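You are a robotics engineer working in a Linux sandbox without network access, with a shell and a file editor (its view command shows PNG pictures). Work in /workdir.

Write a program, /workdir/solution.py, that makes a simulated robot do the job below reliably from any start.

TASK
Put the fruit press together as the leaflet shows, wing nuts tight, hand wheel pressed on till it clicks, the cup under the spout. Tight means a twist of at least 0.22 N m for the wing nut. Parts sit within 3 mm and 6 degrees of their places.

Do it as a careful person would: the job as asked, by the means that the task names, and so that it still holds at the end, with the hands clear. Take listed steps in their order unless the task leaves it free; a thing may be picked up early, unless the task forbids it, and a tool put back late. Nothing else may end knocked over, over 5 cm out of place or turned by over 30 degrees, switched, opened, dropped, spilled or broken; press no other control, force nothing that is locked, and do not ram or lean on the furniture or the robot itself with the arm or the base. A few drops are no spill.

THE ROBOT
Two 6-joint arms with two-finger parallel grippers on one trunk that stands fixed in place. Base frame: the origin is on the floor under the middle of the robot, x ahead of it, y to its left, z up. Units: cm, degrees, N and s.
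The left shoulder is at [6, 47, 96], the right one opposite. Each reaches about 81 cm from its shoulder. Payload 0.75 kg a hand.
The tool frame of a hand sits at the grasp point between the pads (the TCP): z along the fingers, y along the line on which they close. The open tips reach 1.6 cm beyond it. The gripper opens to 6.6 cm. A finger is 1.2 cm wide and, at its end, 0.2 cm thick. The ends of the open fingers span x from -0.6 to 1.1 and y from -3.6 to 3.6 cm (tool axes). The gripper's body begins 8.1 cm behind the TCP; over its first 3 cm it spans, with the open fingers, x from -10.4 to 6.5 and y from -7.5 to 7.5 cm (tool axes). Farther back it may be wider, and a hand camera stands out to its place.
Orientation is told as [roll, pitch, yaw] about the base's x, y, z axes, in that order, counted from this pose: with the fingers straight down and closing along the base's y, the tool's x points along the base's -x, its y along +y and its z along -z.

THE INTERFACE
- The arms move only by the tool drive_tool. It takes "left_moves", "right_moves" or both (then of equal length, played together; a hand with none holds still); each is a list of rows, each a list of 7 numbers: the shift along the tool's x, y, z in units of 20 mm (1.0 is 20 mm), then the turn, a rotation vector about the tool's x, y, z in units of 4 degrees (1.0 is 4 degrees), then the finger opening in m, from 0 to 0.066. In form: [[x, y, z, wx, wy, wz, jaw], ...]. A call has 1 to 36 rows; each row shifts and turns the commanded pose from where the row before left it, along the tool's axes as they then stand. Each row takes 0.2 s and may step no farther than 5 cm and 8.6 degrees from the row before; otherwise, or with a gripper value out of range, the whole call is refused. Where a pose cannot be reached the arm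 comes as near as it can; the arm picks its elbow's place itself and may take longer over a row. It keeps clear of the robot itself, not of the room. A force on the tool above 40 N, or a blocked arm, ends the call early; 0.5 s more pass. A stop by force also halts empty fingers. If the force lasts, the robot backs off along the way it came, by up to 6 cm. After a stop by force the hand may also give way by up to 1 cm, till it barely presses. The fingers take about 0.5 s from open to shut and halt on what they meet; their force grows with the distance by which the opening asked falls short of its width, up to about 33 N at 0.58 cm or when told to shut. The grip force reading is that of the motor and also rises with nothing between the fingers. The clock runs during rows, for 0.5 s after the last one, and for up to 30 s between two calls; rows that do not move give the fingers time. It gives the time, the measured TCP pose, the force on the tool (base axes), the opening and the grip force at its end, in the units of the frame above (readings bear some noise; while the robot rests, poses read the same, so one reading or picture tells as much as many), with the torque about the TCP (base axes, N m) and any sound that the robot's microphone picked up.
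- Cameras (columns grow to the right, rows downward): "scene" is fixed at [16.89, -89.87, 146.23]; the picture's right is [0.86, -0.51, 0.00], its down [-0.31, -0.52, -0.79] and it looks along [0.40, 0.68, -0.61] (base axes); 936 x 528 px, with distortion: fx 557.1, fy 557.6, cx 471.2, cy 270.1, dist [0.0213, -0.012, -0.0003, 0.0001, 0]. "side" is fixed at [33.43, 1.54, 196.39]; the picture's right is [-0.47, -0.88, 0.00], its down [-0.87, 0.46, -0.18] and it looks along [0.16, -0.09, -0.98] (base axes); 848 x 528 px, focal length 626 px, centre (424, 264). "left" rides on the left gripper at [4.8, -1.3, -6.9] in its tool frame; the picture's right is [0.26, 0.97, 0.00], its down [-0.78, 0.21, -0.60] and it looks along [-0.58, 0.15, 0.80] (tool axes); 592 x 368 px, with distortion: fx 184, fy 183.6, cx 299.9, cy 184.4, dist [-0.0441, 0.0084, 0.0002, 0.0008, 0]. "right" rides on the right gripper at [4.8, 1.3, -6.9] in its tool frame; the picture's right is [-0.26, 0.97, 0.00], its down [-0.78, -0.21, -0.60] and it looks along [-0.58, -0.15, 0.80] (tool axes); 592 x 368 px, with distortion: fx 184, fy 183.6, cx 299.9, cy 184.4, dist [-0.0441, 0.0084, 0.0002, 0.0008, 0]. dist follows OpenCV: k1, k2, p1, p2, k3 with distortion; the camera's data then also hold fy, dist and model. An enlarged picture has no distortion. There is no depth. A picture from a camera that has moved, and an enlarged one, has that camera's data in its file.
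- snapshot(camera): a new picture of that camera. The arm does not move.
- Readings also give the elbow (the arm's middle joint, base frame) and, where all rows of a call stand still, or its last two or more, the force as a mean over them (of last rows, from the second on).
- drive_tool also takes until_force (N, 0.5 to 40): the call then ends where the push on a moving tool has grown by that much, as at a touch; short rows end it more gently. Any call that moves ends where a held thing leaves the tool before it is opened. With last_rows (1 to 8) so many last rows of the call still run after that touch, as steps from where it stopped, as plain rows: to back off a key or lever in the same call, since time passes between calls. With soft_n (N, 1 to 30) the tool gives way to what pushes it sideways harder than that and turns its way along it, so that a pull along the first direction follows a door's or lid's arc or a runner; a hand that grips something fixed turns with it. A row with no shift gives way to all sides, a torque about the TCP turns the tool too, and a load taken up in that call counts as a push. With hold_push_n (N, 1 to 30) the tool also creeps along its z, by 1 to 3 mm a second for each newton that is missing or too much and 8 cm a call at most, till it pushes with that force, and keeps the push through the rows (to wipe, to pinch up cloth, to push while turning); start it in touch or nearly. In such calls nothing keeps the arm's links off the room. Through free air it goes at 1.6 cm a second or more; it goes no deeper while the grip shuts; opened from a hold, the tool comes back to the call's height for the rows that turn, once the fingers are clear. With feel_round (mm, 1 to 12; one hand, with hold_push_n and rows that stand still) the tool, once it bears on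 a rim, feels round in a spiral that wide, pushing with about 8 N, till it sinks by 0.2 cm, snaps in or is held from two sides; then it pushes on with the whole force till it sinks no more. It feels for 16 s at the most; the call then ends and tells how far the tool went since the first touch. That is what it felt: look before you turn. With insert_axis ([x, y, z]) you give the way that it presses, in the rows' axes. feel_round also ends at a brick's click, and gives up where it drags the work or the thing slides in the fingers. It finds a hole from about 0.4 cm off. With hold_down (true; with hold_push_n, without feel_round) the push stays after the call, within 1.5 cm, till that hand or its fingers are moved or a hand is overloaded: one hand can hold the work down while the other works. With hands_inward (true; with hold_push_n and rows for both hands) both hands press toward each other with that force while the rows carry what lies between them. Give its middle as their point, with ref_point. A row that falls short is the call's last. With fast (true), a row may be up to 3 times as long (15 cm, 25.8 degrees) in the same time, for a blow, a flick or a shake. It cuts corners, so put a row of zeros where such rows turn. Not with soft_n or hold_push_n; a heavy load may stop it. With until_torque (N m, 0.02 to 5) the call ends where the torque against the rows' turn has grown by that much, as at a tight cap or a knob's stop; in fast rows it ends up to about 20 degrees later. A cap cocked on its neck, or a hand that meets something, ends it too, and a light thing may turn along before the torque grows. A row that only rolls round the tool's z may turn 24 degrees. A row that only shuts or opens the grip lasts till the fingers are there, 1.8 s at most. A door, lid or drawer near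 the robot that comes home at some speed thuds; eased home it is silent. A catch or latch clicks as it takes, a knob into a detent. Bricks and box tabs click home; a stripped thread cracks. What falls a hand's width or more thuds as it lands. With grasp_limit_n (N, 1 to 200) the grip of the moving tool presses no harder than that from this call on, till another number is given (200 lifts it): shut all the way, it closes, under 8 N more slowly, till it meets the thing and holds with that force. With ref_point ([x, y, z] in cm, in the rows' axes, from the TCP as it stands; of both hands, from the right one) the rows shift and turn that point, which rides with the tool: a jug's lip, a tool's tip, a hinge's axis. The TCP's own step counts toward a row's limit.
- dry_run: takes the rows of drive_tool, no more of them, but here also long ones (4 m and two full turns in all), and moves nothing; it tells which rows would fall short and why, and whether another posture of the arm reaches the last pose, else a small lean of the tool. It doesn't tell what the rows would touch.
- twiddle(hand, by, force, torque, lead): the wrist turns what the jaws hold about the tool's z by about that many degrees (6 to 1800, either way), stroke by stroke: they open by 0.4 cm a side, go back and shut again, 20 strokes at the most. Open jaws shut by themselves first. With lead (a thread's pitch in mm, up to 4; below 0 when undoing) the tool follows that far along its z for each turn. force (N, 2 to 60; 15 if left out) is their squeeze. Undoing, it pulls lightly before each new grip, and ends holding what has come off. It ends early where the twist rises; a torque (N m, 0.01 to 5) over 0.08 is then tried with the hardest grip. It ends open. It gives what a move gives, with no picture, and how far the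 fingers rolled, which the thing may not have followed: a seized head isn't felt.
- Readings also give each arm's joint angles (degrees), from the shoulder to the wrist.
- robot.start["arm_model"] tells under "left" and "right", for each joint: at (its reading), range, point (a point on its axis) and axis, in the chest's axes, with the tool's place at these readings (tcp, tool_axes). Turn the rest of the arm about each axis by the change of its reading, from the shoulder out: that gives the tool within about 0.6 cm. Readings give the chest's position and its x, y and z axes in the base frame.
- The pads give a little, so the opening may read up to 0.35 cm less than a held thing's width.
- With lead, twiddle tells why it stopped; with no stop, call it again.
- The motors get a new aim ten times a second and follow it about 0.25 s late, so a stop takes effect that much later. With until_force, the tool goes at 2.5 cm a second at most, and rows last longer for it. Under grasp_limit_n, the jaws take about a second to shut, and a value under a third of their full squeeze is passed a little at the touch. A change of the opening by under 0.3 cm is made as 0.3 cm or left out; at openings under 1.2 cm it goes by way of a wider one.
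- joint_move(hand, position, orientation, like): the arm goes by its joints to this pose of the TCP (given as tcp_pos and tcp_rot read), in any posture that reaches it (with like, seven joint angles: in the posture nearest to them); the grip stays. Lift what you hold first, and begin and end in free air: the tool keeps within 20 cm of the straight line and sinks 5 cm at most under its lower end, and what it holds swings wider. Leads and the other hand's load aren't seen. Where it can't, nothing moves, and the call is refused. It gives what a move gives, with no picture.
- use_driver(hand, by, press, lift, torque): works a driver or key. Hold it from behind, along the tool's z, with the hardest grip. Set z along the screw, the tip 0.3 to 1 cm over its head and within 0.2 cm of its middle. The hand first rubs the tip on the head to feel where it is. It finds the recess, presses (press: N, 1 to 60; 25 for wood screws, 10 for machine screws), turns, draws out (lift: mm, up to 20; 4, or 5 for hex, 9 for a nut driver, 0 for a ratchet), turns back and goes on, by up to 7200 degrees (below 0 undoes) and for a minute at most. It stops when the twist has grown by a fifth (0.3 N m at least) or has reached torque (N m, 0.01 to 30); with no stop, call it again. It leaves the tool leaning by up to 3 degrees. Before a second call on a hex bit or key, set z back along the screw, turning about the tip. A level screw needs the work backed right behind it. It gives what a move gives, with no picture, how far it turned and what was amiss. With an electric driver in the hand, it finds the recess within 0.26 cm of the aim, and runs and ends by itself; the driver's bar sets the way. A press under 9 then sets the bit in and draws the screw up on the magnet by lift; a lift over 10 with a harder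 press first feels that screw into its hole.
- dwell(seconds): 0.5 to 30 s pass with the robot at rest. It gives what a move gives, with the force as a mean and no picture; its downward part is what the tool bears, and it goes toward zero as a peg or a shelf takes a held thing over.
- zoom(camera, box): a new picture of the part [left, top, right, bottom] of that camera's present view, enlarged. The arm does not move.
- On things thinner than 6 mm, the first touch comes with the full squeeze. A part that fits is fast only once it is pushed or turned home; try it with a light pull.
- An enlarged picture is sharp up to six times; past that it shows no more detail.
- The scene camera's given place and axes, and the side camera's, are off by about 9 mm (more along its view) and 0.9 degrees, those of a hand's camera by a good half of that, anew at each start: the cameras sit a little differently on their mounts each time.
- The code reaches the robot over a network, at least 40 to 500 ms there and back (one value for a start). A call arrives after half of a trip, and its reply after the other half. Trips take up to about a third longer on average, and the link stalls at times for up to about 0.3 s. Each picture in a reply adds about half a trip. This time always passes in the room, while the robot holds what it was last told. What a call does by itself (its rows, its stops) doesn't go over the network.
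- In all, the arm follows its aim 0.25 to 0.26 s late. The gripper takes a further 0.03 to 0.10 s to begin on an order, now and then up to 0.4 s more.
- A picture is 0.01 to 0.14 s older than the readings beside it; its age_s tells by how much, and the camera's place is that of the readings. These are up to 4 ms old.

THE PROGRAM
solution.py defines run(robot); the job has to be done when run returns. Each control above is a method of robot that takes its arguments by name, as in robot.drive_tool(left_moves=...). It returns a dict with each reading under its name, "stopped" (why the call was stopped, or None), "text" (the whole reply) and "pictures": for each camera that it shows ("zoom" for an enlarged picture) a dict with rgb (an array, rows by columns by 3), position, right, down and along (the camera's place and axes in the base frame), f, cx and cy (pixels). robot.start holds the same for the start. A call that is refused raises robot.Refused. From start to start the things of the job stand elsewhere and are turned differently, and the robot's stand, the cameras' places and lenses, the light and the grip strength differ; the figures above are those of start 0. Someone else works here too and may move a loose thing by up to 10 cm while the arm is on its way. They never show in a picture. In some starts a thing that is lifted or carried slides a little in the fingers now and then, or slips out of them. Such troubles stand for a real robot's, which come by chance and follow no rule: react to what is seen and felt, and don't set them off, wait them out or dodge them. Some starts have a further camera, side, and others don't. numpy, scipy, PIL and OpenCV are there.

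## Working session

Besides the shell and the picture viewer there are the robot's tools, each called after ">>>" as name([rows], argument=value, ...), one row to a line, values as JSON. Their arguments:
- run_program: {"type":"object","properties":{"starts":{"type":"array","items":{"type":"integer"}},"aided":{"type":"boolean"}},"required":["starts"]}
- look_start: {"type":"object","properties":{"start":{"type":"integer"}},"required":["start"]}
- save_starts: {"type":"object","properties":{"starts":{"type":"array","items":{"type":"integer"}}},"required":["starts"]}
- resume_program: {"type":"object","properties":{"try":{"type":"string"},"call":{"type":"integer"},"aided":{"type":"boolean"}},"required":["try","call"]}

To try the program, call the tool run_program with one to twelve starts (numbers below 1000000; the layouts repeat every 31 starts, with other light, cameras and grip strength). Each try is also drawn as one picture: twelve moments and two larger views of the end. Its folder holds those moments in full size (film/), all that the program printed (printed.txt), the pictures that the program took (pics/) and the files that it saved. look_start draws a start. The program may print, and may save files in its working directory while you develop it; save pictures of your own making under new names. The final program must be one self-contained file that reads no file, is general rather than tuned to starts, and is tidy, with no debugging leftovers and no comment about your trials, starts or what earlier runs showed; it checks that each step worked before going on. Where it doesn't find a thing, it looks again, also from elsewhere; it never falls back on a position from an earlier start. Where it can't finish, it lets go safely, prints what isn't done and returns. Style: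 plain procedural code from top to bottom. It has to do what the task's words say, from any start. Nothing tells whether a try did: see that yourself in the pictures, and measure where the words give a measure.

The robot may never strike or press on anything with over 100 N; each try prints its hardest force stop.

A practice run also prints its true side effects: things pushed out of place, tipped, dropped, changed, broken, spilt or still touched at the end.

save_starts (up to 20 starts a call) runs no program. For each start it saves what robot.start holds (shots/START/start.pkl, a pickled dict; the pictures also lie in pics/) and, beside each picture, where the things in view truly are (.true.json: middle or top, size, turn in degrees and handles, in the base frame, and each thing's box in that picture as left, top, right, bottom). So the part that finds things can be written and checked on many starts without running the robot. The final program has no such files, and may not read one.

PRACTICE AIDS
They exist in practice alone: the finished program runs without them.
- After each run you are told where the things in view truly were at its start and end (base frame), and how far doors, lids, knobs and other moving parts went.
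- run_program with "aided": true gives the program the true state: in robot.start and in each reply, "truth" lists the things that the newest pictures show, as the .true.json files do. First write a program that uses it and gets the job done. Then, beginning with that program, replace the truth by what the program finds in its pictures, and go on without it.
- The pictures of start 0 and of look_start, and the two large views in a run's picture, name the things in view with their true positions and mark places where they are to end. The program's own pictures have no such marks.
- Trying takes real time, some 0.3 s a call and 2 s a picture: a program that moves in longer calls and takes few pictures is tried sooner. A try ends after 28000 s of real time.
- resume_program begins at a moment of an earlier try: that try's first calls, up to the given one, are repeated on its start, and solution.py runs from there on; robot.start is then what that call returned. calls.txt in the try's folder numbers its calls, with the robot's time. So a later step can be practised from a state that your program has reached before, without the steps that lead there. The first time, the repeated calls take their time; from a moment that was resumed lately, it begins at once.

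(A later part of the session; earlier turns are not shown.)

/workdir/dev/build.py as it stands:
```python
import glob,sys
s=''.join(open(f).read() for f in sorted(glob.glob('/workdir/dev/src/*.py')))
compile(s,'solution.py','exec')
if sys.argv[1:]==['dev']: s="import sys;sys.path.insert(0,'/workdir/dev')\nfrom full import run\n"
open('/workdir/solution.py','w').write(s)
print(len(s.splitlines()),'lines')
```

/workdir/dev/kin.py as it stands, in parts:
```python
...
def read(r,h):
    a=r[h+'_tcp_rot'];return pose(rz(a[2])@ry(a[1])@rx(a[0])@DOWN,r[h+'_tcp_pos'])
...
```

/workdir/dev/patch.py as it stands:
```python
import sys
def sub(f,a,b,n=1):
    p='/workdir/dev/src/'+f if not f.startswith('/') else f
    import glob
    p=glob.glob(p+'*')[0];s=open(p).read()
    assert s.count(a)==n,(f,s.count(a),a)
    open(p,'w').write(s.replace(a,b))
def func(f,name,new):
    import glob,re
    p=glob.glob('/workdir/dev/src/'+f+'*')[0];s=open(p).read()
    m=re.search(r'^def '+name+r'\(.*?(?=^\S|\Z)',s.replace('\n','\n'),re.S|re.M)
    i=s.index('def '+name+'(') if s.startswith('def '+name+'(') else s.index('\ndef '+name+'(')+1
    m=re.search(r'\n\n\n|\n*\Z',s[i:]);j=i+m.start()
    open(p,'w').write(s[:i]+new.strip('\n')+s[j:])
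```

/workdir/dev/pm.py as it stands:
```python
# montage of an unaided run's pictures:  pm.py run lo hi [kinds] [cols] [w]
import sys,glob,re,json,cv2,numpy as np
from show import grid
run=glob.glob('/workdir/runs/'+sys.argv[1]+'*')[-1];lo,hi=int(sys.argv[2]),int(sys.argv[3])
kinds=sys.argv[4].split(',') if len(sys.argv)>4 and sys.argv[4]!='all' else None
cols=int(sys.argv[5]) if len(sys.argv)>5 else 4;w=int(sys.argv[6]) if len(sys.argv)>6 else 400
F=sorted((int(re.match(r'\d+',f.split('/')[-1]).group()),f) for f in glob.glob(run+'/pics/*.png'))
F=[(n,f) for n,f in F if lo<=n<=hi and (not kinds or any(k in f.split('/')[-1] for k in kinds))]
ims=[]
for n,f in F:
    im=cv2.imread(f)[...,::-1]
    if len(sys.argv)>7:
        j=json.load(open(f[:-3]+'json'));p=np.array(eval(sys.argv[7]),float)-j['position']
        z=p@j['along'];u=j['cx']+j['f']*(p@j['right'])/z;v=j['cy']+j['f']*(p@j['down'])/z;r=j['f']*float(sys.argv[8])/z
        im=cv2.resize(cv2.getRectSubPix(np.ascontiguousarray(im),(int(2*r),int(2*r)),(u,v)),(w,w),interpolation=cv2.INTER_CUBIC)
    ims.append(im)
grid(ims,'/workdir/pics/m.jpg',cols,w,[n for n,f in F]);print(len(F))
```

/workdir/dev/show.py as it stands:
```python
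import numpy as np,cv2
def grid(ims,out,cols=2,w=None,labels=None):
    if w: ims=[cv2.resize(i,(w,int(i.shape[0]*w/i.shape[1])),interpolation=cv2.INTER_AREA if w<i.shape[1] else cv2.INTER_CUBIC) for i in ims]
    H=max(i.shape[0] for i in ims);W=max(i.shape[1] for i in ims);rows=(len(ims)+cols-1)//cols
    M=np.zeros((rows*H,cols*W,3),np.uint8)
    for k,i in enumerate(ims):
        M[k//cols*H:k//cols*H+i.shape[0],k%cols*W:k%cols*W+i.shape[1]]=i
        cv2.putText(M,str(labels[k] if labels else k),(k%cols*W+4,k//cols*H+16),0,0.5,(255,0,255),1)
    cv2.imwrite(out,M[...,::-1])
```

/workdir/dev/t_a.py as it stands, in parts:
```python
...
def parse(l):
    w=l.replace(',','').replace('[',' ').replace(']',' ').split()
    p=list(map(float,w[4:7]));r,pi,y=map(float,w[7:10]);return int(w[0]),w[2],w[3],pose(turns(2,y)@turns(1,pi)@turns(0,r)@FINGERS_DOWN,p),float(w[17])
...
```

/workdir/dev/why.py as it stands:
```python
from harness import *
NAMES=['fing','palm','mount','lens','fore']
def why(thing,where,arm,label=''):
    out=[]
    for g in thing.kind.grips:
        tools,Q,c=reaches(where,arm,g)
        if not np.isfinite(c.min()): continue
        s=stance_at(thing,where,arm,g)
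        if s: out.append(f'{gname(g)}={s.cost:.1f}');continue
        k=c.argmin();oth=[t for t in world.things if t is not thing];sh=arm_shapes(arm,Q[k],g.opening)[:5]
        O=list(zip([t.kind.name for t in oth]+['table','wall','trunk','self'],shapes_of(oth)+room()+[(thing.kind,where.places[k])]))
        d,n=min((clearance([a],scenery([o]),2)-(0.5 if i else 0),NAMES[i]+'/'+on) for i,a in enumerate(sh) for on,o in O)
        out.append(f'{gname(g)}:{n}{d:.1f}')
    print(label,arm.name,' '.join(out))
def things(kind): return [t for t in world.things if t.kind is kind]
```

View /workdir/pics/m1.jpg

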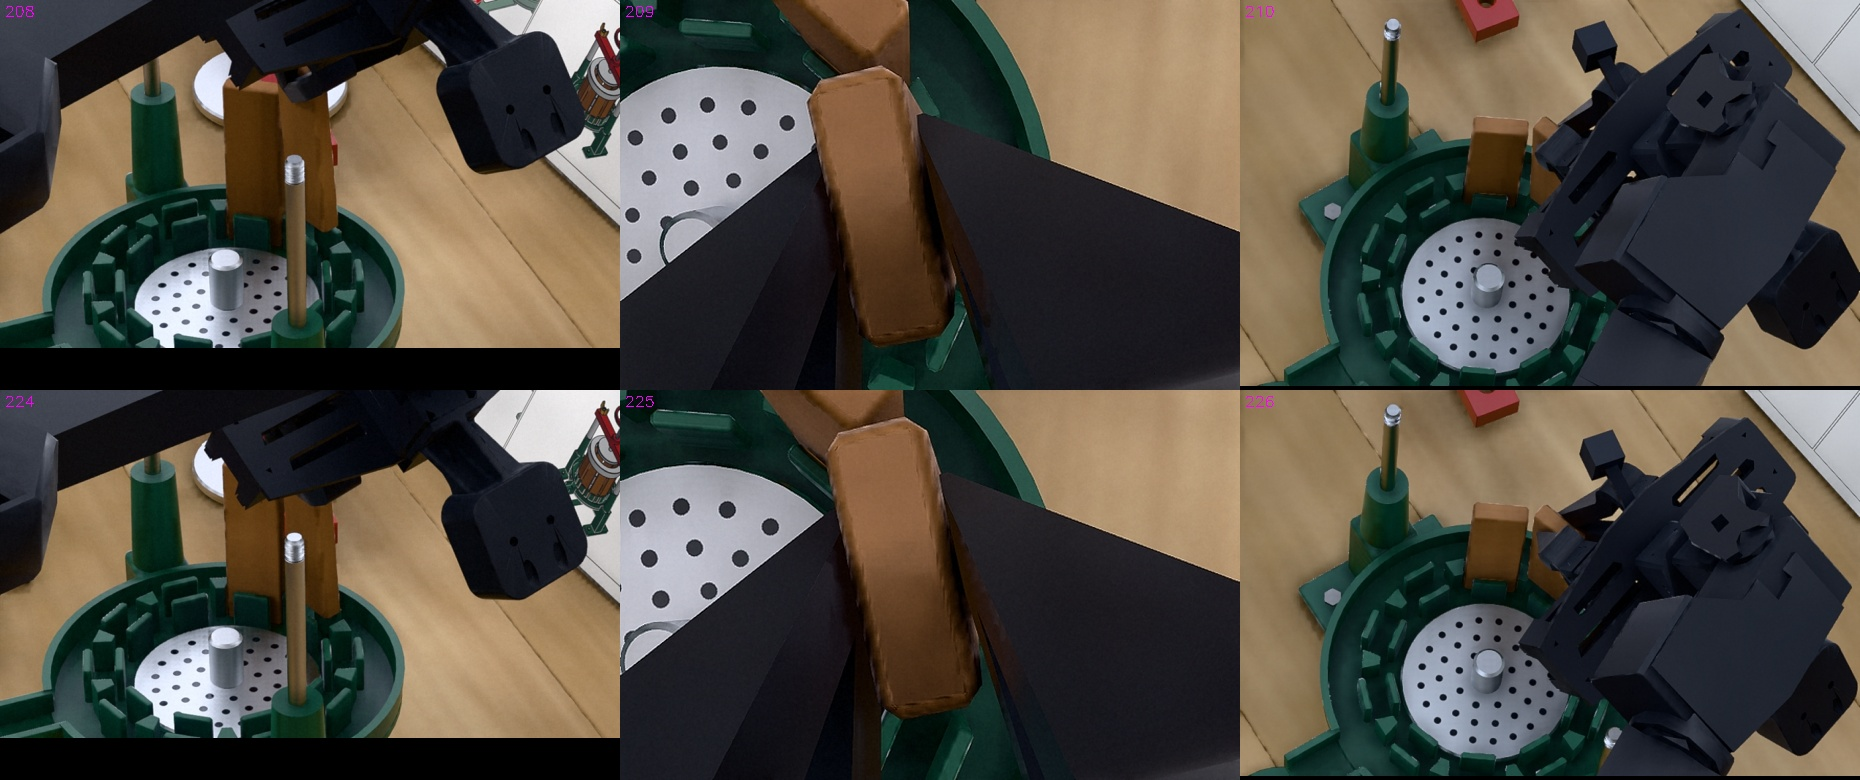

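```bash
cd /workdir; ls; cmp solution.py dev/solution_074.py && echo same; wc -l solution.py; ls runs | tail -15
```

```text
dev
mont.py
ortho.py
pics
runs
shots
solution.py
start0
stats.py
same
2669 solution.py
070_start1034
070_start1035
071_start1029
072_start1036
072_start1037
072_start1038
072_start1039
072_start1040
072_start1041
072_start1042
072_start1043
072_start1044
072_start1045
072_start1046
073_start1042
```

```bash
cd /workdir/dev; python pm.py 072_start1041 1160 1194 all 4 470; cat ../runs/072_start1041/printed.txt | tail -20; awk 'length>160' ../solution.py | wc -l; python -m pyflakes ../solution.py 2>&1 | head; python -c "import ast;ast.parse(open('/workdir/solution.py').read())"; cat p45.py | head -150
```

```text
7
trying again: the hoop is not where it was
a wing nut is tight: 0.63 N m, 9.1 mm down its post
trying again: the wing nut is still loose
a wing nut is tight: 0.70 N m, 8.4 mm down its post
the hand wheel has clicked
the press is put together
0
python3.13: No module named pyflakes
from patch import *
func('h_','strainer_seat','''def strainer_seat():
    """Where the hand lacks reach, the strainer is let go inside the ring of pockets a little high or leaning."""
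    askew = [(up, x, y, 0, 14 * up + abs(x) + abs(y)) for up in (0, 0.5, 1) for x in (0, -4, 4) for y in (0, -4, 4) if up or x == y == 0]
    return seat(at(z=TRAY_FLOOR), ROUND, POCKET_TOP - TRAY_FLOOR, askew=askew)
''')
sub('h_','''def nudging_move(thing):
    """A move in which the fingertips push the thing along the table, to where there is more room to grasp it."""
''','''def inland(point):
    """How far the point lies within the table's edges."""
    offset = point[:2] - place(world.base)[:2, 3]
    return np.min([offset - TABLE_TOP.low[:2], TABLE_TOP.high[:2] - offset])


def nudging_move(thing):
    """A move in which the fingertips push the thing along the table, to where there is more room to grasp it, but not to the edge."""
''')
sub('h_','''    for shift in np.array(ring(4.5, 0, 16)) if T[2, 3] < TABLE + 4 else []:
''','''    shifts = [shift for shift in np.array(ring(4.5, 0, 16)) if inland(point + shift) > min(inland(point) - 0.1, 7)]
    for shift in shifts if T[2, 3] < TABLE + 4 else []:
''')
sub('m_','''    for thing in things:
        move = nudging_move(thing) if move is NO_WAY else move
''','''    for thing in things:
        move = nudging_move(thing) if move is NO_WAY and best_move(thing, [target]) is not NO_WAY else move
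''')
sub('m_','''def middle_of(thing):
    return apply(place(thing), thing.kind.middle)


''','')
sub('j_','''def confirm(thing, rough, ways):
''','''def middle_of(thing):
    return apply(place(thing), thing.kind.middle)


def mistaken(thing):
    """Whether another part of its kind has been taken for the thing: the two then seem to stand in one place."""
    kind = thing.kind
    offsets = [apply(inverse(place(other)), middle_of(thing)) - kind.middle for other in world.things if other.kind is kind and other is not thing]
    return any((np.abs(offset) < kind.high - kind.middle + 0.2).all() for offset in offsets)


def confirm(thing, rough, ways):
''')
sub('j_','''    if score > 0.55 and verdicts.count(True) >= max(verdicts.count(False), 1) and clearance(shapes_of([thing]), others, 0, -0.33) > -0.33:
''','''    apart = clearance(shapes_of([thing]), others, 0, -0.33) > -0.33 and not mistaken(thing)
    if score > 0.55 and verdicts.count(True) >= max(verdicts.count(False), 1) and apart:
''')
sub('k_','''    if seen is False:
        lose(thing)
        raise Setback(f'the {thing.kind.name} is not where it was put')''','''    if seen is False or mistaken(thing):
        lose(thing)
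        raise Setback(f'the {thing.kind.name} is not where it was put')''')
sub('m_','''            if fits and max(fits) < 0.35:
''','''            if fits and max(fits) < 0.35 or mistaken(thing):
''')
```

View /workdir/pics/m.jpg

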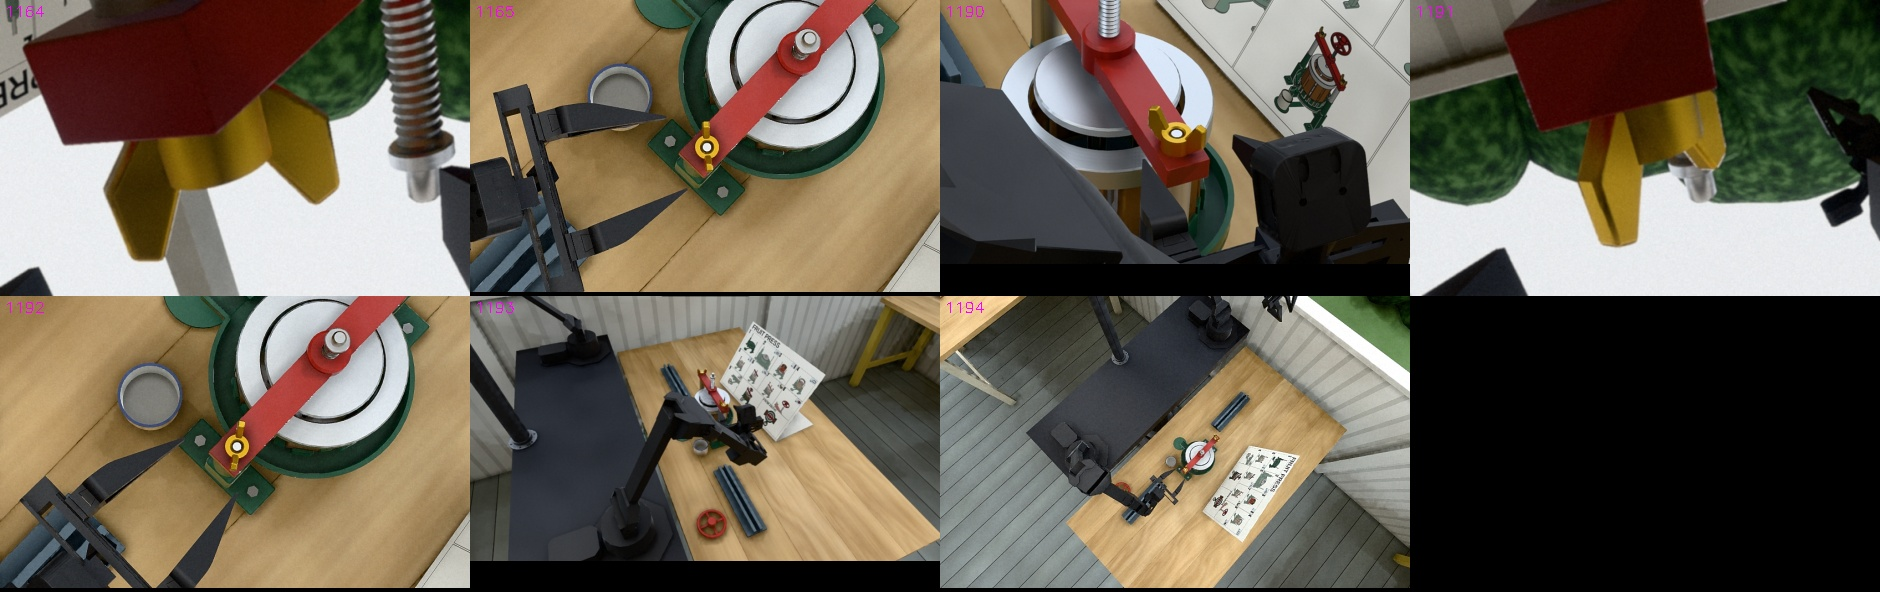

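```bash
cd /workdir/dev; grep -n "TABLE_TOP" src/*.py | head; grep -n "def seat" -A22 src/h_*.py | head -60; cat t_s3.py | head -60
```

```text
src/d_parts.py:117:TABLE_TOP = model(box(-25, 47, -68, 68, -5, 0, marked=False))
src/h_plan.py:101:    return [(TABLE_TOP, T), (WALL, T), (TRUNK, np.eye(4))]
src/h_plan.py:335:    return np.min([offset - TABLE_TOP.low[:2], TABLE_TOP.high[:2] - offset])
507:def seat(home, alike, rim, path=None, askew=((0, 0, 0, 0, 0),), anchor=None, **traits):
508-    """The spot of a part whose home lies that far under a rim. Rows of askew hold a rise, a turn and their cost."""
509-    anchor = anchor or world.base
510-    home = place(anchor) @ home
511-    return spot([home @ pose(rot(row[1:4]), Z * row[0]) @ S for row in askew for S in alike], path or [Z * (rim + 0.6) / 2, Z * (rim + 0.6)],
512-                np.repeat([row[4] for row in askew], len(alike)), homes=[home @ S for _ in askew for S in alike], rim=rim, anchor=anchor, **traits)
513-
514-
515-def strainer_seat():
516-    """Where the hand lacks reach, the strainer is let go inside the ring of pockets a little high or leaning."""
517-    askew = [(up, x, y, 0, 14 * up + abs(x) + abs(y)) for up in (0, 0.5, 1) for x in (0, -4, 4) for y in (0, -4, 4) if up or x == y == 0]
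518-    return seat(at(z=TRAY_FLOOR), ROUND, POCKET_TOP - TRAY_FLOOR, askew=askew)
519-
520-
521-def hoop_seat():
522-    return seat(at(z=HOOP_HOME), ROUND, TRAY_FLOOR + STAVE_LENGTH - HOOP_HOME)
523-
524-
525-def sleeve_seat(side=1):
526-    return seat(at(0, side * POST_Y, COLUMN_TOP), ROUND, POST_TOP - COLUMN_TOP)
527-
528-
529-def yoke_seat():
from why import *
import time
DEV.log=open('/dev/null','w')
restore('/workdir/runs/073_start1042/ck_51.pkl')
t=things(STRAINER)[0]
B=world.base.T.copy()
G0=STRAINER.grips
A={'rise':[(0,0,0,0,0),(0.5,0,0,0,6),(1.0,0,0,0,12)],
 'lean':[(0,0,0,0,0),(0.5,0,0,0,6),(1.0,0,0,0,12)]+[(up,x,y,0,12*up+4) for up in (0.5,1.0) for x,y in ((0,-6),(4,-4),(-4,-4),(0,6),(4,4),(-4,4))]}
for gn,GR in (('old',G0),('fine',G0+grips([0, 0, 2.25], 1.58, (54,62), depth=0.9, spare=2)),('top',G0+grips([0, 0, 2.6], 1.58, (54,58,62,66), depth=1.1, spare=2,cost=3))):
 STRAINER.grips=GR
 for name,askew in A.items():
  print(gn,name)
  for dx in (-0.9,-0.3,0,0.4,0.8,1.2,1.6,2.0):
    world.base.T=shifted(B,X*dx);t0=time.time()
    tg=seat(at(z=TRAY_FLOOR), ROUND, POCKET_TOP - TRAY_FLOOR,askew=askew)
    m=best_move(t,[tg,resting_spot(STRAINER,place(t))]);print('   ',place(world.base)[0,3].round(2),round(m.cost,1),m is not NO_WAY and (m.arm.name,gname(m.grip),round(m.grip.cost,1),askew[m.put.index//30],m.put.q),round(time.time()-t0,1))
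    if m is NO_WAY: break
```

```bash
cd /workdir/dev; cat src/m_*.py
```

```text
# ---------------------------------------------------------------- the job

SETBACKS = 10


def check_table():
    """Loose things that the fixed cameras no longer show in their places count as lost."""
    views = [take_view(camera) for camera in fixed_cameras()]
    for thing in list(world.things):
        if not thing.seated and thing.kind not in (BASE, LEAFLET):
            fits = [found.quality for found in (measure(thing, view) for view in views) if found and found.count > 60]
            if fits and max(fits) < 0.35 or mistaken(thing):
                with suppress(Setback):
                    inspect(thing, SHIFTING)


def loose(kind):
    return [thing for thing in world.things if thing.kind is kind and not thing.seated]


def tidy_up(kind):
    """Empty the hands and bring the knowledge of the table up to date."""
    for arm in world.arms:
        if arm.held:
            put_aside(arm)
    check_table()
    for thing in list(world.lost):
        if thing.T[:3, 3].any() or thing.kind is kind and not loose(kind):
            if locate(thing):
                world.lost.remove(thing)
            else:
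                reseat(thing, np.eye(4), STANDING)
    if not loose(kind):
        raise Missing(f'no {kind.name} was found')


def arrivals(kind, target):
    return [thing for thing in loose(kind) if norm(middle_of(thing) - apply(target.homes[0], kind.middle)) < 2.5]


def choose_move(kind, seat_for, rescuing):
    """The next move toward seating a part of that kind, and whether it ends in the seat."""
    target = seat_for()
    things = arrivals(kind, target) or loose(kind)
    move = rescuing_move(kind) if rescuing else NO_WAY
    move = righting_move(things[0], target) if move is NO_WAY and overturned(kind, place(things[0])) else move
    move = next_move(things, target) if move is NO_WAY else move
    move = clearing_move(things, seat_for) if move is NO_WAY else move
    for daring in (0.25, 0.5, 0.75):
        move = next_move(things, target, daring) if move is NO_WAY else move
    for thing in things:
        move = nudging_move(thing) if move is NO_WAY and best_move(thing, [target]) is not NO_WAY else move
    if move is NO_WAY:
        if not arrivals(kind, target):
            lose(things[0])
        raise Setback(f'no arm can bring the {kind.name} to its place')
    return move, move.put.spot is target


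def sits_well(thing, target):
    """Whether the thing is seen at home in its seat. A first look that speaks against it is checked from close by."""
    kind, expected = thing.kind, place(thing)
    for closely in (False, True):
        inspect(thing, 2.5 * SETTLING, closely)
        home = place(target.anchor) @ inverse(target.origin) @ target.homes[0]
        off, tilt = middle_of(thing) - apply(home, kind.middle), abs(wrap(lean(place(thing)), 180))
        if norm(off[:2]) < {CUP: 0.2, STAVE: 0.55}.get(kind, 0.35) and abs(off[2]) < (0.6 if kind is STRAINER else 0.3) and tilt < (8 if kind is STAVE else 5):
            return True
        if not closely:
            reseat(thing, expected, SETTLING)
    return False


def stand_up(stave, target):
    """Push the top of a leaning stave over its foot, so that it drops into the pocket."""
    for _ in range(2):
        home = place(target.anchor) @ inverse(target.origin) @ target.homes[0]
        top = max(apply(place(stave), [Z * 0.9, Z * (STAVE_LENGTH - 0.9)]), key=lambda point: point[2])
        shift = (home[:3, 3] - top) * [1, 1, 0]
        move = shoving_move(stave, top, shift) if norm(shift) > 0.5 else NO_WAY
        if move is NO_WAY:
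            break
        shove(move)
        reseat(stave, nearest_alike(STAVE, home, place(stave)), SETTLING)
        if sits_well(stave, target):
            return True
    return False


def install(kind, *which):
    """Bring a part of that kind to its seat and see that it sits there."""
    setbacks, world.failures = 0, []
    for _ in range(3 * SETBACKS):
        move = None
        try:
            target = kind.seat(*which)
            for thing in arrivals(kind, target):
                if not thing.hand:
                    thing.seated = sits_well(thing, target) or kind is STAVE and stand_up(thing, target)
                    if thing.seated:
                        return thing
                    print(f'trying again: the {kind.name} sits askew')
            tidy_up(kind)
            move, last = choose_move(kind, lambda: kind.seat(*which), setbacks < SETBACKS / 2)
            if not move.grip.width:
                shove(move)
                lose(move.thing)
                continue
            carry(move, last)
            if not last and move.thing in world.things:
                inspect(move.thing, 2.5 * SETTLING)
        except Setback as setback:
            print(f'trying again: {setback}')
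            world.failures += [move] if move and not isinstance(setback, Surprise) else []
            setbacks += 3 if isinstance(setback, Missing) else 1
            if setbacks > SETBACKS:
                break
    raise Setback(f'the {kind.name} could not be put in its place')


def fasten(side):
    nut = None
    for attempt in range(SETBACKS // 2):
        nut = nut if nut and nut.seated else install(NUT, side)
        try:
            return tighten(nut_arm(side), nut, side, 0.1 + 0.05 * attempt)
        except Setback as setback:
            print(f'trying again: {setback}')
    raise Setback('a wing nut could not be tightened')


def fill_pockets():
    for k in pocket_order():
        install(STAVE, k)


STRAINER.seat, STAVE.seat, HOOP.seat, SLEEVE.seat = strainer_seat, pocket_seat, hoop_seat, sleeve_seat
YOKE.seat, NUT.seat, WHEEL.seat, CUP.seat = yoke_seat, nut_seat, wheel_seat, cup_seat
STEPS = [('the strainer', install, STRAINER), ('the staves', fill_pockets), ('the hoop', install, HOOP),
         ('the left sleeve', install, SLEEVE, 1), ('the right sleeve', install, SLEEVE, -1), ('the yoke', install, YOKE),
         ('the left wing nut', fasten, 1), ('the right wing nut', fasten, -1), ('the hand wheel', install, WHEEL), ('the cup', install, CUP)]


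def withdraw():
    """Put down whatever is still held and take both hands well clear of the press."""
    for arm in world.arms * 4:
        with suppress(Setback):
            if arm.held:
                put_aside(arm)
            park(arm)


def run(robot):
    set_up(robot)
    done = 0
    try:
        survey()
        for _, step, *details in STEPS:
            step(*details)
            done += 1
        print('the press is put together')
    except Setback as setback:
        print(f'giving up: {setback}; not done: ' + ', '.join(step[0] for step in STEPS[done:]))
    if world.things:
        withdraw()
```

```bash
cd /workdir/dev; python build.py; cmp ../solution.py solution_074.py && echo same
```

```text
2669 lines
same
```

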